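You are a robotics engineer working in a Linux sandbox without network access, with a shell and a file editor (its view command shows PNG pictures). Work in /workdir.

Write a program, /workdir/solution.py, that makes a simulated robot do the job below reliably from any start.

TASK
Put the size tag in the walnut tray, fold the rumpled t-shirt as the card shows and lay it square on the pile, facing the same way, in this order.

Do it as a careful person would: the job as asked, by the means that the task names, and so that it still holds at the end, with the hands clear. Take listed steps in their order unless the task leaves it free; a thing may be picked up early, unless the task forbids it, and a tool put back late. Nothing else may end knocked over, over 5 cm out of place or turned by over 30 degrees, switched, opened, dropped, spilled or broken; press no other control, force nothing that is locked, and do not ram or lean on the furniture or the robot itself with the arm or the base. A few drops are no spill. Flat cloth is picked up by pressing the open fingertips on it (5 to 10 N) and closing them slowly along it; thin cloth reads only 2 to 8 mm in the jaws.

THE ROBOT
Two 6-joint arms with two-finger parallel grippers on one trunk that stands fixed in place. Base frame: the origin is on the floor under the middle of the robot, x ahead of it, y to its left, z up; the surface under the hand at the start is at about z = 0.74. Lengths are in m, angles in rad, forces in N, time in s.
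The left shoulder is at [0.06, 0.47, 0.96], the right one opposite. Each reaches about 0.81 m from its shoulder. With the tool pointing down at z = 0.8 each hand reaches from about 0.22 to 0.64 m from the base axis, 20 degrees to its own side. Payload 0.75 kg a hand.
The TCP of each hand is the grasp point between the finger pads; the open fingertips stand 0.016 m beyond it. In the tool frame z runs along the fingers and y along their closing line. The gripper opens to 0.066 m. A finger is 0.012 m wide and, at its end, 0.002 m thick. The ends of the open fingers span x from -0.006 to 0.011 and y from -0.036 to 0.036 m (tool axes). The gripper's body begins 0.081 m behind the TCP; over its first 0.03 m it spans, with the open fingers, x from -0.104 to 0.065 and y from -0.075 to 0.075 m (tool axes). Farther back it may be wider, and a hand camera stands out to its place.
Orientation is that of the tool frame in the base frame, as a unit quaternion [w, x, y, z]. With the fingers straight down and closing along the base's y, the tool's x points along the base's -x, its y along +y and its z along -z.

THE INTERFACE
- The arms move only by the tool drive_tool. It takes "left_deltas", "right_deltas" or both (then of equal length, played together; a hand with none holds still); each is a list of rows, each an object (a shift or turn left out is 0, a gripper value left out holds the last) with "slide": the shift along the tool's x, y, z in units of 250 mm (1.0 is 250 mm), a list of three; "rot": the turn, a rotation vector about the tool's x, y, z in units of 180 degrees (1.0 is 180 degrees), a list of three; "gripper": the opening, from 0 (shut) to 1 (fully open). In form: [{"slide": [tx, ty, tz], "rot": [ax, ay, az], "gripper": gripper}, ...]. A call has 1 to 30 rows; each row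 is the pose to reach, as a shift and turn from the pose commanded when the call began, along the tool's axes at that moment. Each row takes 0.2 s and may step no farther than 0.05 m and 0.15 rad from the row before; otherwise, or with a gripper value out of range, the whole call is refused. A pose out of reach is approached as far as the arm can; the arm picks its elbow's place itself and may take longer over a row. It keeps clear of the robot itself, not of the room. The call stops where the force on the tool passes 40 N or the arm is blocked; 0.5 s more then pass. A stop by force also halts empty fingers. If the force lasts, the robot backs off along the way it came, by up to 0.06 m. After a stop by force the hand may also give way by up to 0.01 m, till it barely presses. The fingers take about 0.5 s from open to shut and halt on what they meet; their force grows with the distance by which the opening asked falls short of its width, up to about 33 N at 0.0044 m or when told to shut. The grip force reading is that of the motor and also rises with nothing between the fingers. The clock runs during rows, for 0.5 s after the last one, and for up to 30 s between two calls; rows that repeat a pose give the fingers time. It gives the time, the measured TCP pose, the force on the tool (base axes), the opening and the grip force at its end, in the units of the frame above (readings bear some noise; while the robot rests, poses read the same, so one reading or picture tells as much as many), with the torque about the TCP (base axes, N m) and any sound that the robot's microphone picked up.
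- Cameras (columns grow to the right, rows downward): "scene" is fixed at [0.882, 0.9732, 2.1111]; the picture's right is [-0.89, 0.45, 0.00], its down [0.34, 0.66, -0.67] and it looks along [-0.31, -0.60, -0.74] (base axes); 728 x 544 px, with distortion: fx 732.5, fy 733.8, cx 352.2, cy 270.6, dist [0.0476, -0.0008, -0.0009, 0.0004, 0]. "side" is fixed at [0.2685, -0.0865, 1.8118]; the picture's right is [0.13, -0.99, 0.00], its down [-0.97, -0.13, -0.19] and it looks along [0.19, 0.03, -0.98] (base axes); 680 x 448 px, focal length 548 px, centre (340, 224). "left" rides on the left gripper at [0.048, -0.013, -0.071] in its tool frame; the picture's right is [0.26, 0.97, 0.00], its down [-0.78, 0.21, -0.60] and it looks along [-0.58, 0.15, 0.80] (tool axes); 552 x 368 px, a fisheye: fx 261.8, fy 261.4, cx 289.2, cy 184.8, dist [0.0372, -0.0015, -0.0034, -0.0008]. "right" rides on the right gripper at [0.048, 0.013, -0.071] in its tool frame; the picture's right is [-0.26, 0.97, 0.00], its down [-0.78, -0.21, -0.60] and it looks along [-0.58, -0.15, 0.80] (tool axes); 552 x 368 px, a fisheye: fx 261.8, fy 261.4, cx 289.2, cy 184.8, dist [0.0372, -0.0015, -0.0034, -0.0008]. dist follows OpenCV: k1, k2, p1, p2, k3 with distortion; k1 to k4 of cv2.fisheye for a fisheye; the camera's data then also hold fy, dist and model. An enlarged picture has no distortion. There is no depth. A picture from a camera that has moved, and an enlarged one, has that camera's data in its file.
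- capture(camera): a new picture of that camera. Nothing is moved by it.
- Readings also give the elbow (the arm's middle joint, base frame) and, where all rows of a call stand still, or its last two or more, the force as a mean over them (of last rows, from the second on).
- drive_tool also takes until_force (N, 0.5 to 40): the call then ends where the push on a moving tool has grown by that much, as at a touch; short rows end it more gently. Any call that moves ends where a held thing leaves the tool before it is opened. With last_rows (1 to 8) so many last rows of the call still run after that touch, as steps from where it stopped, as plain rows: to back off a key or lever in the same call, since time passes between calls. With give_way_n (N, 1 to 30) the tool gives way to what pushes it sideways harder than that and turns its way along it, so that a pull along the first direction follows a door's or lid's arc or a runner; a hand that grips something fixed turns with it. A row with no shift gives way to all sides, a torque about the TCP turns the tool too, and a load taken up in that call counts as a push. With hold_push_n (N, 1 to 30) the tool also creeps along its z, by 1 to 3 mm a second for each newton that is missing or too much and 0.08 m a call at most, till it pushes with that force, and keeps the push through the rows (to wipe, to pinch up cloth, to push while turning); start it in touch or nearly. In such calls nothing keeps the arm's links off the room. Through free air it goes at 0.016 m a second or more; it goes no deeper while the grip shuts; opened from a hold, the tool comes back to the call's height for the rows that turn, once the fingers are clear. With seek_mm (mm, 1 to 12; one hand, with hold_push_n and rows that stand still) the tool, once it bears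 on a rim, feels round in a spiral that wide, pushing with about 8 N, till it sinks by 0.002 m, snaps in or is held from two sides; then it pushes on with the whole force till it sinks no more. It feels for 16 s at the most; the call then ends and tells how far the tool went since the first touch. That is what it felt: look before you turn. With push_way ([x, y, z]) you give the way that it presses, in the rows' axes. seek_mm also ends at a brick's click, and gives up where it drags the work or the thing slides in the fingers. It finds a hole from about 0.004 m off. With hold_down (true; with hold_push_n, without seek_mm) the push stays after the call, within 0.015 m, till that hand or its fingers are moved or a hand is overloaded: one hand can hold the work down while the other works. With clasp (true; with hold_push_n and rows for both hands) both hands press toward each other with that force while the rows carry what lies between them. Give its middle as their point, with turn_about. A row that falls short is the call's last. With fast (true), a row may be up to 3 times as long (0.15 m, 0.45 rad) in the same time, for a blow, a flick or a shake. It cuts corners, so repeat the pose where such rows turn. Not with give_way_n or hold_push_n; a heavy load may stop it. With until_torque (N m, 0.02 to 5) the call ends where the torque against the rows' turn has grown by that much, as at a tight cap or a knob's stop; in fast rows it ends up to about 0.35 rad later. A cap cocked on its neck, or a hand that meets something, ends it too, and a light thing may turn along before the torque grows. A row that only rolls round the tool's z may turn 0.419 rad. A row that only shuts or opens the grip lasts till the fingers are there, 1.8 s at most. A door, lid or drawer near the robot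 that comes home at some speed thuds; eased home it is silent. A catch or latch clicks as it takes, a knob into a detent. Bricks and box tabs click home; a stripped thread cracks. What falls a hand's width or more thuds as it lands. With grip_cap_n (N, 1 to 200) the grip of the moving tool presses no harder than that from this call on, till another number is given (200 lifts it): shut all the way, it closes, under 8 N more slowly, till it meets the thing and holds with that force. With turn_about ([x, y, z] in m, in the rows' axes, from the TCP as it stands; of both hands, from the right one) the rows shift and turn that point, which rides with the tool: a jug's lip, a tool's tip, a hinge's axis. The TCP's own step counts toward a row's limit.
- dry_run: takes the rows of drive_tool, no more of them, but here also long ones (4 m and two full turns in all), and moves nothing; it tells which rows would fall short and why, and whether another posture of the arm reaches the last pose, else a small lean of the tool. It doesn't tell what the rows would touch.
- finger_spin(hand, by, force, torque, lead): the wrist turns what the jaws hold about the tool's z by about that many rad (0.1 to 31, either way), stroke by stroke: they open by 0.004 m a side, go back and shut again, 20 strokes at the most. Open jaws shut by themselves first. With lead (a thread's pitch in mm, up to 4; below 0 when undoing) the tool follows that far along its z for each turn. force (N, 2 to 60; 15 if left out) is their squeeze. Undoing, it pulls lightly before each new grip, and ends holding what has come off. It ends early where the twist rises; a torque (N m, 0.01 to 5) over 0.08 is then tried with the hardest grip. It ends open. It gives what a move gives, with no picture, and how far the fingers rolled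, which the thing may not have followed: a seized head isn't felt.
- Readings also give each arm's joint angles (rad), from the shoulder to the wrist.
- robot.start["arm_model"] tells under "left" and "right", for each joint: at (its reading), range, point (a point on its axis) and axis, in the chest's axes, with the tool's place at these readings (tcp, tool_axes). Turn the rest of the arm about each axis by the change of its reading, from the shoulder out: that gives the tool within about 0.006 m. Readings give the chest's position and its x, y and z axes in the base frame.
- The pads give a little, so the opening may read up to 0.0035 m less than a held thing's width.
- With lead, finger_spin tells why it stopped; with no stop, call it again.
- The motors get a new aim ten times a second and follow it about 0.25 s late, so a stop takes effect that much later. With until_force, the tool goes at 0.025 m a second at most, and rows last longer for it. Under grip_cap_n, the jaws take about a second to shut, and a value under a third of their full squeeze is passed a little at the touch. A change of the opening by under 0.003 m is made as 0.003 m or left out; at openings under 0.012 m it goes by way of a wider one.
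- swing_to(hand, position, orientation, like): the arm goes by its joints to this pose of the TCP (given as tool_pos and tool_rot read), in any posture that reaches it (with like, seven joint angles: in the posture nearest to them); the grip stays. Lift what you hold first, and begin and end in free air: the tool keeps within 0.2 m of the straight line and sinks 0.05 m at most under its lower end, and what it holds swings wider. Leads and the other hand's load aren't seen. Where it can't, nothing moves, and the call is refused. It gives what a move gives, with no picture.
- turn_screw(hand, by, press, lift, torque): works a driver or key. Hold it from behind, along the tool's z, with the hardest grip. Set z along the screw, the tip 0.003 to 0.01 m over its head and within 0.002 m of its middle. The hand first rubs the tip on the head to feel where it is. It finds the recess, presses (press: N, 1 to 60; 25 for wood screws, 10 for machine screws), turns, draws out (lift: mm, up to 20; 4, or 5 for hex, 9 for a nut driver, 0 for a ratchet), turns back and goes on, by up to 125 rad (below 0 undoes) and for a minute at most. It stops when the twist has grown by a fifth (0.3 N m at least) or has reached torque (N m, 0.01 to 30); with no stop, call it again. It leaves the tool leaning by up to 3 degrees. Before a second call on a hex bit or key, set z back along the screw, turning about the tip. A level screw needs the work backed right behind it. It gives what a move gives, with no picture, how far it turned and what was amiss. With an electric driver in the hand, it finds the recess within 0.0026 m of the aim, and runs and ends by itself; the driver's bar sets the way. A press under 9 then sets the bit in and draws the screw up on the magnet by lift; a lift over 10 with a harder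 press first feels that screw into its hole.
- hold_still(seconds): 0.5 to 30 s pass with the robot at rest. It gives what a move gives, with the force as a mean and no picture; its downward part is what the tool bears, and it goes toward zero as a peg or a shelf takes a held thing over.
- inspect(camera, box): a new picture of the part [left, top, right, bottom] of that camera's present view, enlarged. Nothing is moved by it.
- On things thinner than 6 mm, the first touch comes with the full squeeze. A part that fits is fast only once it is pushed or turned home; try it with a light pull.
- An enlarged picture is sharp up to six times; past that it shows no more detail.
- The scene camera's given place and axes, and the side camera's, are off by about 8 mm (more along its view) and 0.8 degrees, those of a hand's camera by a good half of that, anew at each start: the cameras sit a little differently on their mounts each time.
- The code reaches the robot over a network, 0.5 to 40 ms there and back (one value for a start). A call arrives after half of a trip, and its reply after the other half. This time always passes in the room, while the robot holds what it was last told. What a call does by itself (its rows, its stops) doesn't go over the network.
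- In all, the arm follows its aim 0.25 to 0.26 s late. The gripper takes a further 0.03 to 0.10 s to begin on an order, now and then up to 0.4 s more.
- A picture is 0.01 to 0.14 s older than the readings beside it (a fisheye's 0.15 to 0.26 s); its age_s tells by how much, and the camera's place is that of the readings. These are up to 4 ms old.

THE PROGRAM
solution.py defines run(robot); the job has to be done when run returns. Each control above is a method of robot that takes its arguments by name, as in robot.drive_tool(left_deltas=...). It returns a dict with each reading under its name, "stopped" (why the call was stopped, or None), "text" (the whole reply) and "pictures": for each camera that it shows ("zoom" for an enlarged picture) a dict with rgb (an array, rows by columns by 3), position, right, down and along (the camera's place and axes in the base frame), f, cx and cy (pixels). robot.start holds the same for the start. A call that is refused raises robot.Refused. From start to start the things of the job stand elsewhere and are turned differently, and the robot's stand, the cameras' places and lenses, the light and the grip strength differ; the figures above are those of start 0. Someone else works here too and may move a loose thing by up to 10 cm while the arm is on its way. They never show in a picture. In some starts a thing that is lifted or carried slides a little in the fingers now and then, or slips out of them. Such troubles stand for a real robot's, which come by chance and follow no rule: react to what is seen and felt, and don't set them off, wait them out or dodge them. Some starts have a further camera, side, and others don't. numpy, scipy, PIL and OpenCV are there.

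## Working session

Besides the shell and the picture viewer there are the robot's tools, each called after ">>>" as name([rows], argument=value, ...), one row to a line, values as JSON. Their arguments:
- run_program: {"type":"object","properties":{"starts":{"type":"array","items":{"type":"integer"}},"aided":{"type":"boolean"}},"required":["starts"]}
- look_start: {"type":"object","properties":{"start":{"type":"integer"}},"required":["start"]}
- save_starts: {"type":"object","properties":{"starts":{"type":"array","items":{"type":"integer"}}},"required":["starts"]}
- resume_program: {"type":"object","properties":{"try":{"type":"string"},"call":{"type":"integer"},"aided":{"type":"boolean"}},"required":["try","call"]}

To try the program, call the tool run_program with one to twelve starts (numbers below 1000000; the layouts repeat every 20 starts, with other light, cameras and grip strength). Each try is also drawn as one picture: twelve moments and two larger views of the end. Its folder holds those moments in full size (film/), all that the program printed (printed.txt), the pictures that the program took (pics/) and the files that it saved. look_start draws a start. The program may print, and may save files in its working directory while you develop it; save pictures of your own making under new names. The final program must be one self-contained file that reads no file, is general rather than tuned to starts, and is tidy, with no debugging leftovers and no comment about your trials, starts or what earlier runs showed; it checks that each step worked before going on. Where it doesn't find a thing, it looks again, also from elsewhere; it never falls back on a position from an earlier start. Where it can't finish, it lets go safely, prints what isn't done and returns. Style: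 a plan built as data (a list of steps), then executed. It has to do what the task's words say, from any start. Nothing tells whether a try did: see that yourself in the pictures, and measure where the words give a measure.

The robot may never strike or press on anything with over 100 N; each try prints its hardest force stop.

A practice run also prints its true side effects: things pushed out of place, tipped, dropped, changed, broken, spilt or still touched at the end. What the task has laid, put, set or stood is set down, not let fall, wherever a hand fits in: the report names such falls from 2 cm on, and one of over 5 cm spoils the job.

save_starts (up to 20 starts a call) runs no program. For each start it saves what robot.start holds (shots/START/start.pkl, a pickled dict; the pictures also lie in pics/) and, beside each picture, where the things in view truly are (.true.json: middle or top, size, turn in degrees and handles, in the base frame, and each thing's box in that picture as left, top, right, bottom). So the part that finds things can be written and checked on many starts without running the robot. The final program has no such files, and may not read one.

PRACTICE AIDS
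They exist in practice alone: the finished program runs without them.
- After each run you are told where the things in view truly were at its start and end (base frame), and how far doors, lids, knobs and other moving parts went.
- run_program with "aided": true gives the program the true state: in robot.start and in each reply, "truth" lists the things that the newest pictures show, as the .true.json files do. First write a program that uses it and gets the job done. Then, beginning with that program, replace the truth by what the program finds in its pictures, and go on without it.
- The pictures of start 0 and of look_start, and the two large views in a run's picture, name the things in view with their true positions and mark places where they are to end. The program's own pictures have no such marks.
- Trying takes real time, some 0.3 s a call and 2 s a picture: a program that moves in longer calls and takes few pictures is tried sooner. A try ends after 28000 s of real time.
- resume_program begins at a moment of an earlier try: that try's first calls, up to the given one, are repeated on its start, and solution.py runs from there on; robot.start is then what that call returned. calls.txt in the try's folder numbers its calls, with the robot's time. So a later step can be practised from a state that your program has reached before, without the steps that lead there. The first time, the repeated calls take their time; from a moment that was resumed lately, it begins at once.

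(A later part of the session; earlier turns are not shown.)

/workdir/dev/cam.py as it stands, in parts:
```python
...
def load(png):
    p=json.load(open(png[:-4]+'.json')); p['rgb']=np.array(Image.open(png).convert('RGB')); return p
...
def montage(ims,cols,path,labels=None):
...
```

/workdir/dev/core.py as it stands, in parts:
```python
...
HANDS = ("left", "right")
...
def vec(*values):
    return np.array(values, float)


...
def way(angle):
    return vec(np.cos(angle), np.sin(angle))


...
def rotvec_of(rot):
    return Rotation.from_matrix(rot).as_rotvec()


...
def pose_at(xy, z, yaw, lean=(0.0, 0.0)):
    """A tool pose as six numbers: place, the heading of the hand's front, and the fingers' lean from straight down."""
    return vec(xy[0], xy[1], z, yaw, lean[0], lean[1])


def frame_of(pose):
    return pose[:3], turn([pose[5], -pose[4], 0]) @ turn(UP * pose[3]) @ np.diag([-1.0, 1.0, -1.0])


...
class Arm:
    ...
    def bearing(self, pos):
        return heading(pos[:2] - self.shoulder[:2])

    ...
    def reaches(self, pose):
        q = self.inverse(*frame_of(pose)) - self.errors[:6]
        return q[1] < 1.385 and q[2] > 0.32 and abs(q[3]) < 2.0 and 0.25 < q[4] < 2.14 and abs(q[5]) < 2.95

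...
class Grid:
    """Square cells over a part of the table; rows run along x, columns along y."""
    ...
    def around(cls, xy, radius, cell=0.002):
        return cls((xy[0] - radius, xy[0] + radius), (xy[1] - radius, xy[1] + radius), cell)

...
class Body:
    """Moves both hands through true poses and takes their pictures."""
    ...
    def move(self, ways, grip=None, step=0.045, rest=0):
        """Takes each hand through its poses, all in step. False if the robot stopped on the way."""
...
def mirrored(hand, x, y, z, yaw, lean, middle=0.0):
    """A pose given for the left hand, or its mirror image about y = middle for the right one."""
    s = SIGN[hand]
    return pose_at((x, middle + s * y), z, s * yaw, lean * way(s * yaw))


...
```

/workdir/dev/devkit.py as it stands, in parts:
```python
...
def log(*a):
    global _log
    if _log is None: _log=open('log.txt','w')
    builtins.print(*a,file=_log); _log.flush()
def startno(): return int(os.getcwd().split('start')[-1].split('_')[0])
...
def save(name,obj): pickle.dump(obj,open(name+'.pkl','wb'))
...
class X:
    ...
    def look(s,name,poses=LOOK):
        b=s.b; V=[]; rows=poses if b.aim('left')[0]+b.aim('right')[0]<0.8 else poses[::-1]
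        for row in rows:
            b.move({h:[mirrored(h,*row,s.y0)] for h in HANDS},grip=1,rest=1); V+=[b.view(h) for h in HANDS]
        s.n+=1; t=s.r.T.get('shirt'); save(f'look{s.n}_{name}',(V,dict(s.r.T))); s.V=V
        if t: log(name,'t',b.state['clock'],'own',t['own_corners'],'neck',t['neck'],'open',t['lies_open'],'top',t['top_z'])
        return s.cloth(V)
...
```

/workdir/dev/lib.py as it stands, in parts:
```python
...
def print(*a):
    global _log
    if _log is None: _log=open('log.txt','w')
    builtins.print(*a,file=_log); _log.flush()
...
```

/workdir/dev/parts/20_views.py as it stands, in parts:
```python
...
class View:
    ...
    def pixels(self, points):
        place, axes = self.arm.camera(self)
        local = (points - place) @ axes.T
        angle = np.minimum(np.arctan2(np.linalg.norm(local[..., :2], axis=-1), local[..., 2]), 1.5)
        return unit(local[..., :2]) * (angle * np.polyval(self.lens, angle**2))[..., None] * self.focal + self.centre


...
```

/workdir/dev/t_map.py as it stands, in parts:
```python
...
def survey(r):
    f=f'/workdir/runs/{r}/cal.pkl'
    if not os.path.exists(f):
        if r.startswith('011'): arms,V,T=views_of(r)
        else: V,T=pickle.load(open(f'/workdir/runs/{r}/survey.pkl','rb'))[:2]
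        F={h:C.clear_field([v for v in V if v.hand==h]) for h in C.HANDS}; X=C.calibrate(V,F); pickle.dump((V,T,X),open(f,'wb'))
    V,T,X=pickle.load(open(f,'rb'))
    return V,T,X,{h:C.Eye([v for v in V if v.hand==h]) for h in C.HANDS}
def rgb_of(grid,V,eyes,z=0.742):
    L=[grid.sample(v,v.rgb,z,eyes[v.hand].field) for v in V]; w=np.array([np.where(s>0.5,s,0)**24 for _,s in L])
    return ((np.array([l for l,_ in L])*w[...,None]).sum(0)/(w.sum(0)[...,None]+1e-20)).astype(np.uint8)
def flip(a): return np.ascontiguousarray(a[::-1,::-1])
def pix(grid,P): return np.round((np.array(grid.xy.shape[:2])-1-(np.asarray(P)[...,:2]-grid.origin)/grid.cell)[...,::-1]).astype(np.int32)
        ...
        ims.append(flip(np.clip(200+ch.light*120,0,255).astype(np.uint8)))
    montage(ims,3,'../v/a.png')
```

View /workdir/v/a.png

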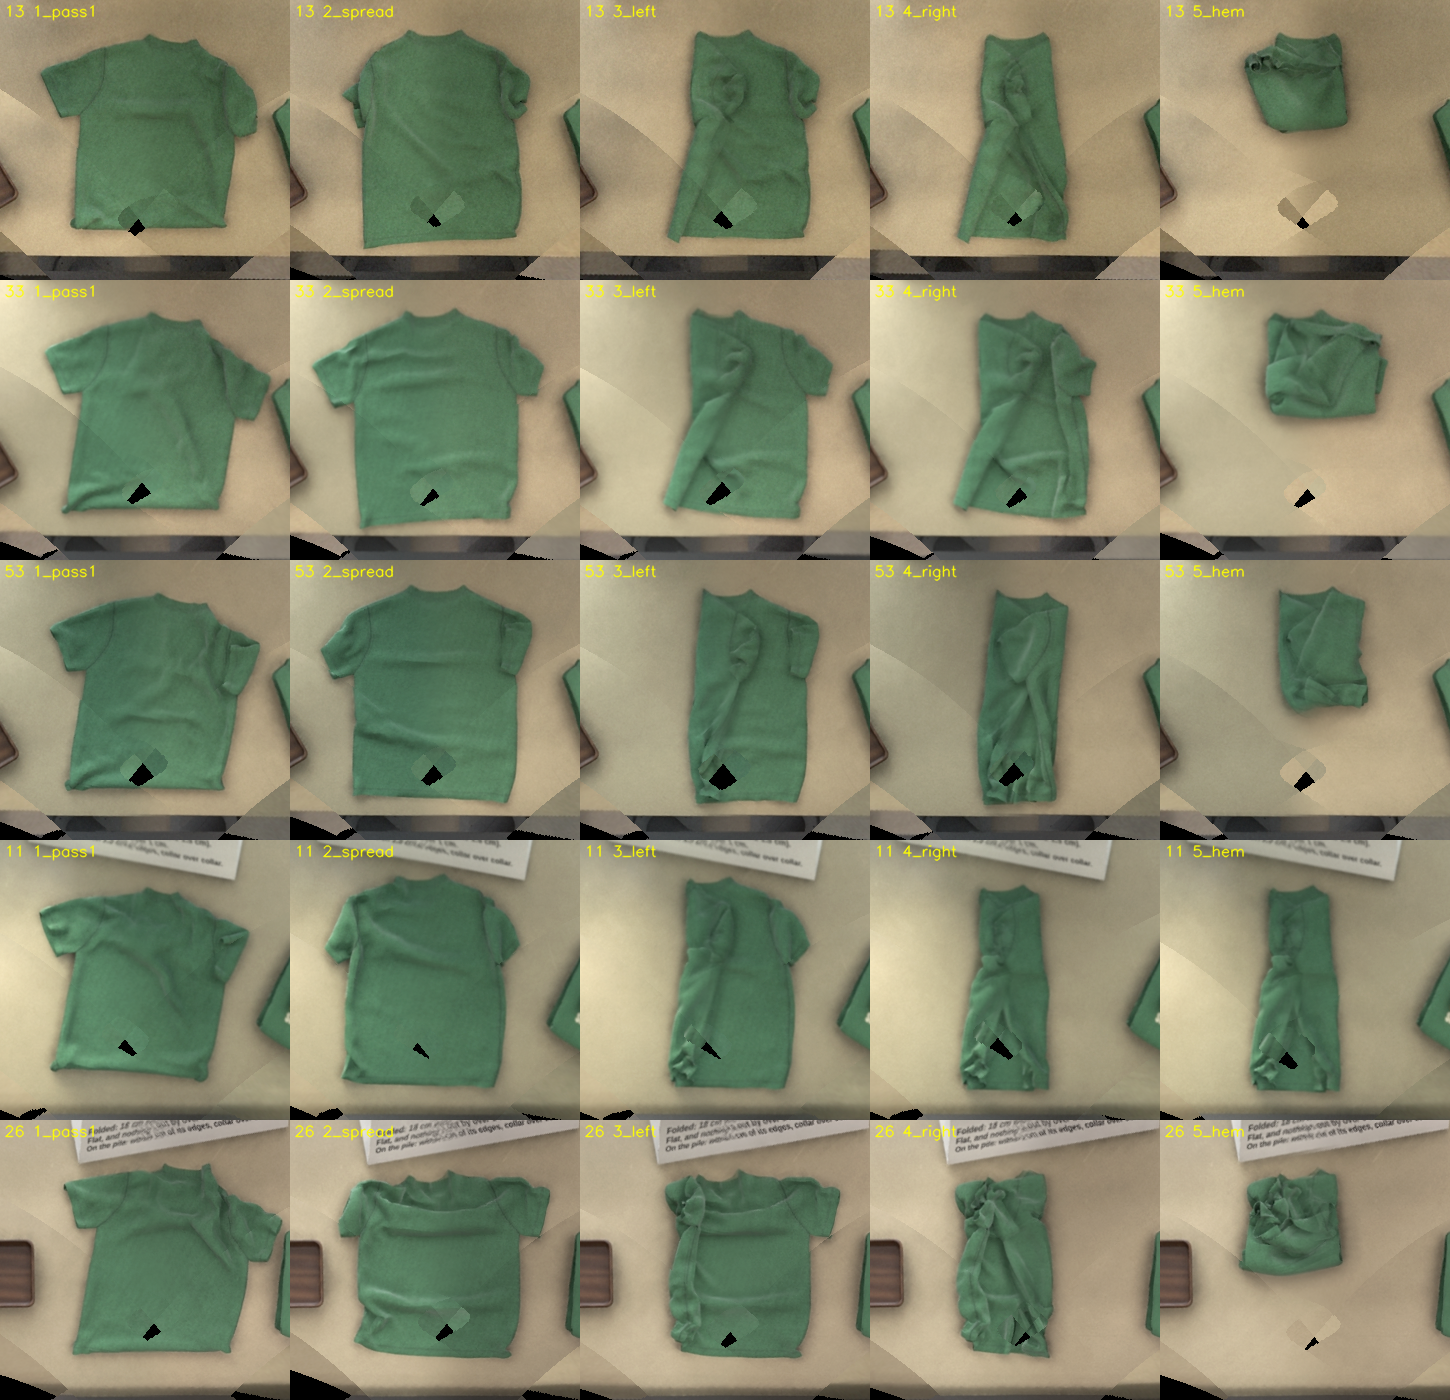

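```bash
cd /workdir; ls runs/015_start13 runs/015_start13/film | head -40; python3 -c "
from PIL import Image
a=Image.open('start0/pics/000_scene.png').convert('RGB');b=Image.open('start0/pics/000_side.png').convert('RGB')
M=Image.new('RGB',(a.width+b.width,a.height));M.paste(a,(0,0));M.paste(b,(a.width,0));M.save('v/a.png')"; grep -h "hand on\|STOPPED" runs/015*/log.txt | cut -c1-200
```

```text
runs/015_start13:
cal.pkl
calls.txt
film
film.png
log.txt
look1_pass1.pkl
look2_spread.pkl
look3_left.pkl
look4_right.pkl
look5_hem.pkl
pics
printed.txt
solution.py

runs/015_start13/film:
00_0s.png
01_12s.png
02_18s.png
03_39s.png
04_54s.png
05_67s.png
06_74s.png
07_85s.png
08_97s.png
09_113s.png
10_120s.png
11_132s.png
  STOPPED drive_tool 36.7 stopped in row 1 (left hand): the force on the tool passed its limit at 45 N (the readings are from after the stop); the commanded pose is now the measured one
  STOPPED drive_tool 134.3 stopped in row 3 (right hand): the force on the tool passed its limit at 46 N (the readings are from after the stop) (hand on the other arm); the commanded pose is now the m
  STOPPED drive_tool 120.2 stopped in row 5 (right hand): the force on the tool passed its limit at 46 N (the readings are from after the stop) (hand on the other arm); the commanded pose is now the m
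  STOPPED drive_tool 116.3 stopped in row 1 (right hand): the force on the tool passed its limit at 46 N (the readings are from after the stop) (hand on the other arm); the commanded pose is now the m
  STOPPED drive_tool 35.1 stopped in row 1 (right hand): the force on the tool passed its limit at 40 N (the readings are from after the stop) (hand on the other arm); the commanded pose is now the me
  STOPPED drive_tool 119.1 stopped in row 7 (right hand): the force on the tool passed its limit at 40 N (the readings are from after the stop) (hand on the other arm); the commanded pose is now the m
  STOPPED drive_tool 123.0 stopped in row 1 (right hand): the force on the tool passed its limit at 40 N (the readings are from after the stop) (hand on the other arm); the commanded pose is now the m
  STOPPED drive_tool 35.4 stopped in row 1 (left hand): the force on the tool passed its limit at 40 N (the readings are from after the stop) (hand on the other arm); the commanded pose is now the mea
  STOPPED drive_tool 35.9 stopped in row 1 (left hand): the force on the tool passed its limit at 40 N (the readings are from after the stop) (hand on the other arm); the commanded pose is now the mea
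  STOPPED drive_tool 36.0 stopped in row 1 (right hand): the force on the tool passed its limit at 40 N (the readings are from after the stop) (hand on the other arm); the commanded pose is now the me
  STOPPED drive_tool 36.0 stopped in row 1 (left hand): the force on the tool passed its limit at 44 N (the readings are from after the stop) (hand on the other arm); the commanded pose is now the mea
  STOPPED drive_tool 117.0 stopped in row 4 (right hand): the force on the tool passed its limit at 42 N (the readings are from after the stop) (hand on the other arm); the commanded pose is now the m
  STOPPED drive_tool 122.9 stopped in row 3 (left hand): the force on the tool passed its limit at 52 N (the readings are from after the stop) (hand on the other arm); the commanded pose is now the me
  STOPPED drive_tool 127.6 stopped in row 1 (right hand): the force on the tool passed its limit at 44 N (the readings are from after the stop) (hand on the other arm); the commanded pose is now the m
  STOPPED drive_tool 35.8 stopped in row 1 (left hand): the force on the tool passed its limit at 40 N (the readings are from after the stop) (hand on the other arm); the commanded pose is now the mea
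  STOPPED drive_tool 37.8 stopped in row 1 (right hand): the force on the tool passed its limit at 40 N (the readings are from after the stop) (hand on the other arm); the commanded pose is now the me
```

View /workdir/v/a.png

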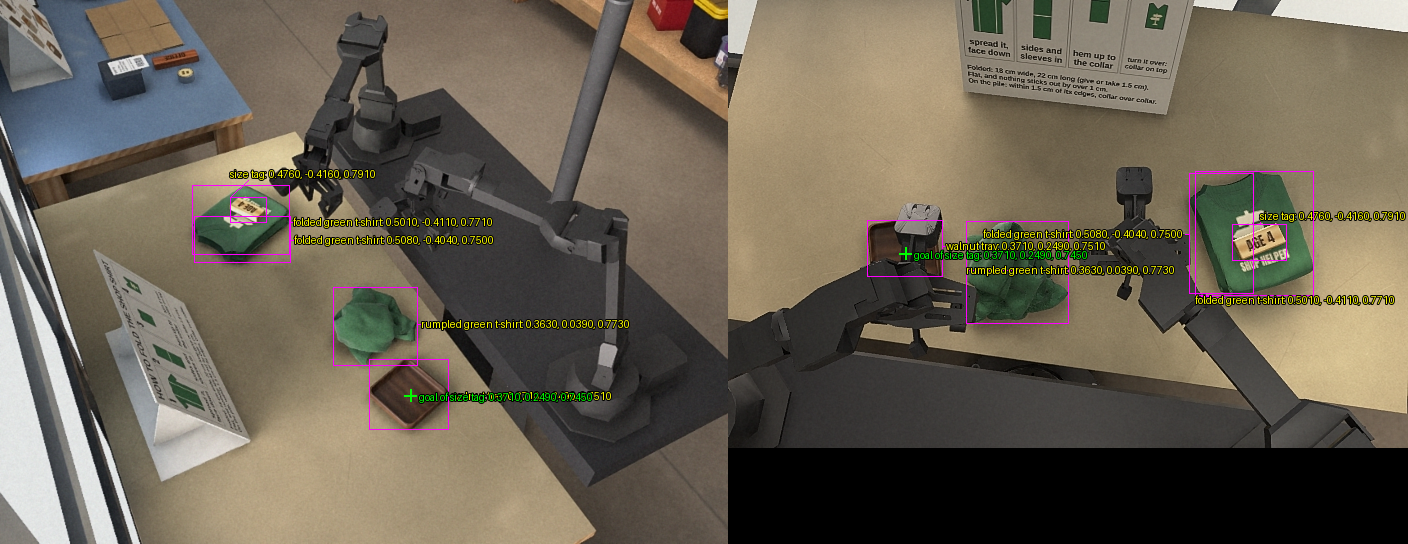

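```bash
cd /workdir; cp solution.py dev/exp015.py; cat > solution.py <<'E'
import sys; sys.path.insert(0,'/workdir/dev')
from devkit import *
def rows_of(b,h,poses):
    pos,rot=b.asked[h]
    return [{"slide":(rot.T@(p-pos)/0.25).tolist(),"rot":(rotvec_of(rot.T@r)/np.pi).tolist()} for p,r in map(frame_of,poses)]
@guarded
def run(r):
    b=Body(r); rng=np.random.default_rng(startno()); out=[]
    b.move({'left':[mirrored('left',0.35,0.5,1.05,0,0)],'right':[mirrored('right',0.35,0.1,0.95,-0.5,0)]})
    arm=b.arms['right']
    while len(out)<260:
        xy=vec(0.2,rng.uniform(-0.3,0.18)); z=rng.choice([0.757,0.78,0.82,0.87]); be=arm.bearing(xy+[0.04,0])
        yaw=be+rng.uniform(-1.7,1.7)*(rng.random()<0.7); lean=rng.uniform(0,0.8)*way(be+rng.uniform(-1.2,1.2))
        P=[pose_at((x,xy[1]),z,yaw,lean) for x in (0.36,0.31,0.26,0.21,0.17)]
        if not all(arm.reaches(p) for p in P): continue
        try: o=r.r.dry_run(right_deltas=rows_of(b,'right',[np.r_[P[0][:2],0.9,P[0][3:]]]+P))
        except r.Refused as e: log('ref',e); continue
        out.append((P,o['text'])); 
        if len(out)<6: log(P[0],o['text'],list(o))
    save('dry',out)
    for w in (0.15,0.1,0.07,0.05):
        o=r.r.dry_run(**{h+'_deltas':rows_of(b,h,[mirrored(h,0.35,0.2,0.9,-1.57,0),mirrored(h,0.35,w,0.8,-1.57,0)]) for h in HANDS}); log(w,o['text'])
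E

```

```text
(no output)
```

>>> run_program(starts=[8,13])

```text
start 8: the program ran to its end; ended at 14 s after 265 calls; force stops 0; side effects: none; picture: runs/016_start8/film.png
truly, at the start (base frame, m): size tag middle [0.501, -0.35, 0.791], turned -86.0 degrees; walnut tray top [0.351, 0.353, 0.745], turned -79.0 degrees; rumpled green t-shirt middle [0.443, 0.085, 0.773], its own corners (two of the hem, then the upper outer ends) [[0.364, 0.033, 0.742], [0.412, 0.203, 0.745], [0.465, 0.15, 0.741], [0.437, 0.064, 0.741]], the middle of its top edge [0.484, 0.139, 0.742], 18% lying open; walnut tray middle [0.351, 0.353, 0.751], turned -79.0 degrees; folded green t-shirt middle [0.525, -0.356, 0.771], turned -91.0 degrees; folded green t-shirt middle [0.536, -0.354, 0.75], turned -94.0 degrees; folding card middle [0.743, 0.002, 0.873], turned -81.0 degrees
truly, at the end (base frame, m): size tag middle [0.501, -0.35, 0.791], turned -86.0 degrees; walnut tray top [0.351, 0.353, 0.745], turned -79.0 degrees; rumpled green t-shirt middle [0.443, 0.085, 0.773], its own corners (two of the hem, then the upper outer ends) [[0.364, 0.033, 0.742], [0.412, 0.203, 0.745], [0.465, 0.15, 0.741], [0.437, 0.064, 0.741]], the middle of its top edge [0.484, 0.139, 0.742], 18% lying open; walnut tray middle [0.351, 0.353, 0.751], turned -79.0 degrees; folded green t-shirt middle [0.525, -0.356, 0.771], turned -91.0 degrees; folded green t-shirt middle [0.536, -0.354, 0.75], turned -94.0 degrees; folding card middle [0.743, 0.002, 0.873], turned -81.0 degrees

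start 13: the program ran to its end; ended at 4 s after 265 calls; force stops 0; side effects: none; picture: runs/016_start13/film.png
truly, at the start (base frame, m): size tag middle [0.394, -0.37, 0.791], turned -67.0 degrees; walnut tray top [0.341, 0.335, 0.745], turned -58.0 degrees; rumpled green t-shirt middle [0.482, 0.085, 0.773], its own corners (two of the hem, then the upper outer ends) [[0.461, -0.008, 0.742], [0.379, 0.149, 0.745], [0.454, 0.147, 0.741], [0.493, 0.066, 0.741]], the middle of its top edge [0.476, 0.152, 0.742], 18% lying open; folded green t-shirt middle [0.419, -0.367, 0.771], turned -72.0 degrees; walnut tray middle [0.341, 0.335, 0.751], turned -58.0 degrees; folded green t-shirt middle [0.428, -0.357, 0.75], turned -74.0 degrees
truly, at the end (base frame, m): size tag middle [0.394, -0.37, 0.791], turned -67.0 degrees; walnut tray top [0.341, 0.335, 0.745], turned -58.0 degrees; rumpled green t-shirt middle [0.482, 0.085, 0.773], its own corners (two of the hem, then the upper outer ends) [[0.461, -0.008, 0.742], [0.379, 0.149, 0.745], [0.454, 0.147, 0.741], [0.493, 0.066, 0.741]], the middle of its top edge [0.476, 0.152, 0.742], 18% lying open; folded green t-shirt middle [0.419, -0.367, 0.771], turned -72.0 degrees; folded green t-shirt middle [0.428, -0.357, 0.75], turned -74.0 degrees; walnut tray middle [0.341, 0.335, 0.751], turned -58.0 degrees
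```

```bash
cd /workdir; cut -c1-700 runs/016_start8/log.txt | head -60
```

```text
[ 0.36   -0.0898  0.87    0.696   0.3348  0.1863] every row is in reach ['stopped', 'text', 'every row is in reach', 'pictures']
[ 0.36   -0.1766  0.757   1.0206  0.3069  0.1425] right hand would fall short: row 4, 5, 6 (row 4: the arm would meet the robot's body; short by 0.012 m and 0.0 rad; no clear posture reaches the last pose from here) ['stopped', 'text', 'right hand would fall short', 'pictures']
[ 0.36   -0.0164  0.757   1.5476  0.684   0.2524] right hand would fall short: row 4, 5, 6 (row 4: the arm would meet the robot's body; short by 0.035 m and 0.0 rad; no clear posture reaches the last pose from here) ['stopped', 'text', 'right hand would fall short', 'pictures']
[ 0.36   -0.1217  0.87   -0.5492  0.2113  0.2346] every row is in reach ['stopped', 'text', 'every row is in reach', 'pictures']
[ 0.36   -0.004   0.78    1.0399  0.1692  0.0568] right hand would fall short: row 5, 6 (row 5: the arm would meet the robot's body; short by 0.038 m and 0.0 rad; no clear posture reaches the last pose from here) ['stopped', 'text', 'right hand would fall short', 'pictures']
0.15 every row is in reach
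0.1 every row is in reach
0.07 every row is in reach
0.05 left hand would fall short: row 2 (row 2: the arm would meet the other arm; short by 0.013 m and 0.0 rad; another posture of the arm reaches the last pose)
right hand would fall short: row 2 (row 2: the arm would meet the other arm; short by 0.013 m and 0.0 rad; another posture of the arm reaches the last pose)
real 80
```

```bash
cd /workdir/dev; cat > t_body.py <<'E'
import pickle,re,numpy as np,core as C
from scipy.optimize import least_squares
np.set_printoptions(precision=3,suppress=True,linewidth=200)
D=[]
for k in (8,13):
    for P,t in pickle.load(open(f'../runs/016_start{k}/dry.pkl','rb')):
        m=re.search(r"\(row (\d): the arm would meet the robot's body; short by ([\d.]+) m",t)
        if m and int(m[1])>1: p=P[int(m[1])-2]; D.append((p,p[0]+float(m[2])))
        elif 'every row' in t: D.append((P[-1],0.17))
        else: print(P[0],t[:150])
P=np.array([d[0] for d in D]); X=np.array([d[1] for d in D]); print(len(P))
for z in (0.757,0.78,0.82,0.87):
    s=P[:,2]==z; print(z,s.sum(),np.percentile(X[s],[0,10,50,90,100]))
s=(P[:,2]==0.757); o=np.argsort(P[s,4])
print(np.c_[P[s][o][:,[1,3,4,5]],X[s][o]][::2])
pickle.dump((P,X),open('body.pkl','wb'))
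E
python3 t_body.py
```

```text
[0.36  0.075 0.78  0.259 0.011 0.146] right hand would fall short: row 1, 6 (row 1: the arm is stretched; short by 0.011 m and 0.017 rad; no clear posture reaches the last pose from here)
[0.36  0.07  0.82  0.286 0.128 0.084] right hand would fall short: row 1, 6 (row 1: the arm is stretched; short by 0.003 m and 0.0 rad; no clear posture reaches the last pose from here)
[0.36  0.075 0.78  2.638 0.13  0.086] right hand would fall short: row 1, 5, 6 (row 1: the arm is stretched; short by 0.01 m and 0.087 rad; no clear posture reaches the last pose from here
[0.36  0.146 0.82  1.286 0.389 0.329] right hand would fall short: row 1, 5, 6 (row 1: the arm is stretched; short by 0.005 m and 0.017 rad; no clear posture reaches the last pose from her
516
0.757 103 [0.19  0.224 0.252 0.293 0.321]
0.78 118 [0.191 0.215 0.242 0.29  0.336]
0.82 132 [0.189 0.202 0.221 0.244 0.277]
0.87 163 [0.17 0.17 0.17 0.17 0.17]
[[-0.065  2.128 -0.456  0.631  0.217]
 [ 0.037  1.229 -0.358  0.393  0.221]
 [-0.282 -0.007 -0.275  0.695  0.212]
 [ 0.059  0.027 -0.264  0.34   0.19 ]
 [ 0.059  0.799 -0.217  0.278  0.224]
 [ 0.096  1.263 -0.165  0.664  0.232]
 [ 0.004 -0.225 -0.154  0.184  0.209]
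 [-0.059  2.151 -0.11   0.23   0.235]
 [-0.157  1.503 -0.102  0.248  0.231]
 [-0.292 -0.299 -0.094  0.379  0.215]
 [-0.136 -0.107 -0.073  0.121  0.205]
 [-0.152  0.035 -0.068  0.111  0.224]
 [-0.076  1.677 -0.061  0.363  0.245]
 [-0.01   1.198 -0.047  0.119  0.238]
 [ 0.036  0.976 -0.04   0.062  0.237]
 [ 0.044  1.234 -0.021  0.48   0.248]
 [-0.176  1.139 -0.011  0.021  0.245]
 [ 0.027  0.352 -0.005  0.028  0.23 ]
 [-0.142 -0.545 -0.001  0.02   0.23 ]
 [-0.286  0.795  0.006  0.023  0.24 ]
 [-0.056  0.653  0.007  0.017  0.233]
 [-0.279  0.098  0.017  0.001  0.237]
 [-0.096  0.989  0.021  0.021  0.246]
 [-0.048  2.093  0.027  0.187  0.253]
 [ 0.085  0.665  0.054  0.231  0.237]
 [ 0.003  1.584  0.088  0.063  0.255]
 [ 0.044  0.41   0.104  0.077  0.244]
 [ 0.125  1.072  0.115  0.513  0.257]
 [-0.014  0.207  0.144  0.319  0.252]
 [ 0.005  1.209  0.158  0.017  0.261]
 [-0.196  0.989  0.2    0.108  0.261]
 [-0.261  0.86   0.21  -0.069  0.26 ]
 [-0.016  1.531  0.224  0.043  0.268]
 [-0.269  1.278  0.23  -0.054  0.271]
 [-0.035  1.179  0.253  0.04   0.27 ]
 [ 0.046  2.805  0.268  0.276  0.3  ]
 [ 0.133  0.679  0.271  0.378  0.255]
 [-0.059  1.158  0.301  0.083  0.275]
 [-0.128  1.065  0.306  0.068  0.274]
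 [-0.215  1.027  0.337  0.091  0.276]
 [-0.114  1.048  0.35   0.04   0.277]
 [-0.016  2.301  0.364  0.165  0.287]
 [-0.269  0.407  0.384 -0.074  0.266]
 [-0.095  1.052  0.448  0.153  0.284]
 [ 0.055  2.446  0.479  0.154  0.321]
 [ 0.081 -0.017  0.561  0.4    0.274]
 [ 0.024  1.722  0.596  0.388  0.294]
 [-0.039  1.175  0.62   0.434  0.293]
 [ 0.08   0.939  0.663  0.336  0.291]
 [-0.016  1.548  0.684  0.252  0.295]
 [-0.275  1.717  0.746 -0.126  0.297]
 [-0.275  0.825  0.788 -0.071  0.302]]
```

```bash
cd /workdir/dev; cat > t_body2.py <<'E'
import pickle,numpy as np,core as C
from scipy.optimize import least_squares
np.set_printoptions(precision=4,suppress=True,linewidth=200)
P,X=pickle.load(open('body.pkl','rb')); s=X>0.171; P,X=P[s],X[s]
R=np.array([C.frame_of(p)[1] for p in P])
def spheres(q):
    S=[(0,k*0.034,0.008,q[0]) for k in (1,-1)]+[(0,k*0.042,-0.035,q[1]) for k in (1,-1)]+[(0,k*0.05,-0.08,q[2]) for k in (1,-1)]+[(0,0,-0.12,q[3]),(0.048,0.013,-0.08,q[4]),(-0.083,0,-0.105,q[5]),(0,0,-0.07,q[6]),(0,0,-0.035,q[7])]
    return np.array(S)
def lim(q):
    S=spheres(q); W=np.einsum('nij,sj->nsi',R,S[:,:3]); dz=np.maximum(W[...,2]+P[:,2:3]-q[8],0); r=S[:,3]
    v=np.where(dz<r,0.18+np.sqrt(np.maximum(r*r-dz*dz,0))-W[...,0],0.18+(r-dz)*3-W[...,0]); return v.max(1),v.argmax(1)
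q0=np.array([0.015,0.02,0.035,0.04,0.025,0.03,0.04,0.02,0.833])
for free in (0,1):
    q=least_squares(lambda q:np.r_[lim(q)[0]-X,(q-q0)*0.3],q0,loss='soft_l1',f_scale=0.003).x if free else q0
    e=lim(q)[0]-X; print(q,np.percentile(e,[0,2,10,50,90,98,100]),np.bincount(lim(q)[1]))
E
python3 t_body2.py
```

```text
[0.015 0.02  0.035 0.04  0.025 0.03  0.04  0.02  0.833] [-0.0044 -0.0026  0.0024  0.0095  0.0195  0.0313  0.0563] [ 56   5  56  11 146  10   2  54  11   2]
[0.0099 0.0206 0.0256 0.0378 0.0098 0.0257 0.0368 0.02   0.8275] [-0.0121 -0.0093 -0.005   0.0003  0.0058  0.0122  0.021 ] [ 65   3 110  21  99   7   2  22  12  12]
```

```bash
cd /workdir/dev; cat > t_heap.py <<'E'
from t_map import *
ims=[]
for r in ['015_start13','015_start33','015_start11']:
    V,T,X,eyes=survey(r); t=T['shirt']; g=C.Grid.around(t['centre'][:2],0.17,0.0007)
    im=flip(rgb_of(g,V,eyes,0.748)); im=np.clip(im.astype(float)**0.85*2.9,0,255).astype(np.uint8)
    for i,p in enumerate(t['own_corners']+[t['neck']]): cv2.putText(im,'BAabN'[i],tuple(int(v) for v in pix(g,p)),0,0.5,(255,255,0),1); cv2.circle(im,tuple(int(v) for v in pix(g,p)),2,(255,0,0),-1)
    ims.append(im)
V,T,X,eyes=survey('015_start33'); t=T['shirt']
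for v in [V[6],V[7],V[8]]:
    u=v.pixels(np.array(t['centre'])).astype(int); c=np.pad(v.rgb,((200,200),(200,200),(0,0)))[u[1]+50:u[1]+350,u[0]+50:u[0]+350]; ims.append(cv2.resize(np.clip(c.astype(float)**0.85*2.9,0,255).astype(np.uint8),(486,486),interpolation=cv2.INTER_CUBIC))
montage(ims,3,'../v/a.png')
E
python3 t_heap.py && echo ok
```

```text
ok
```

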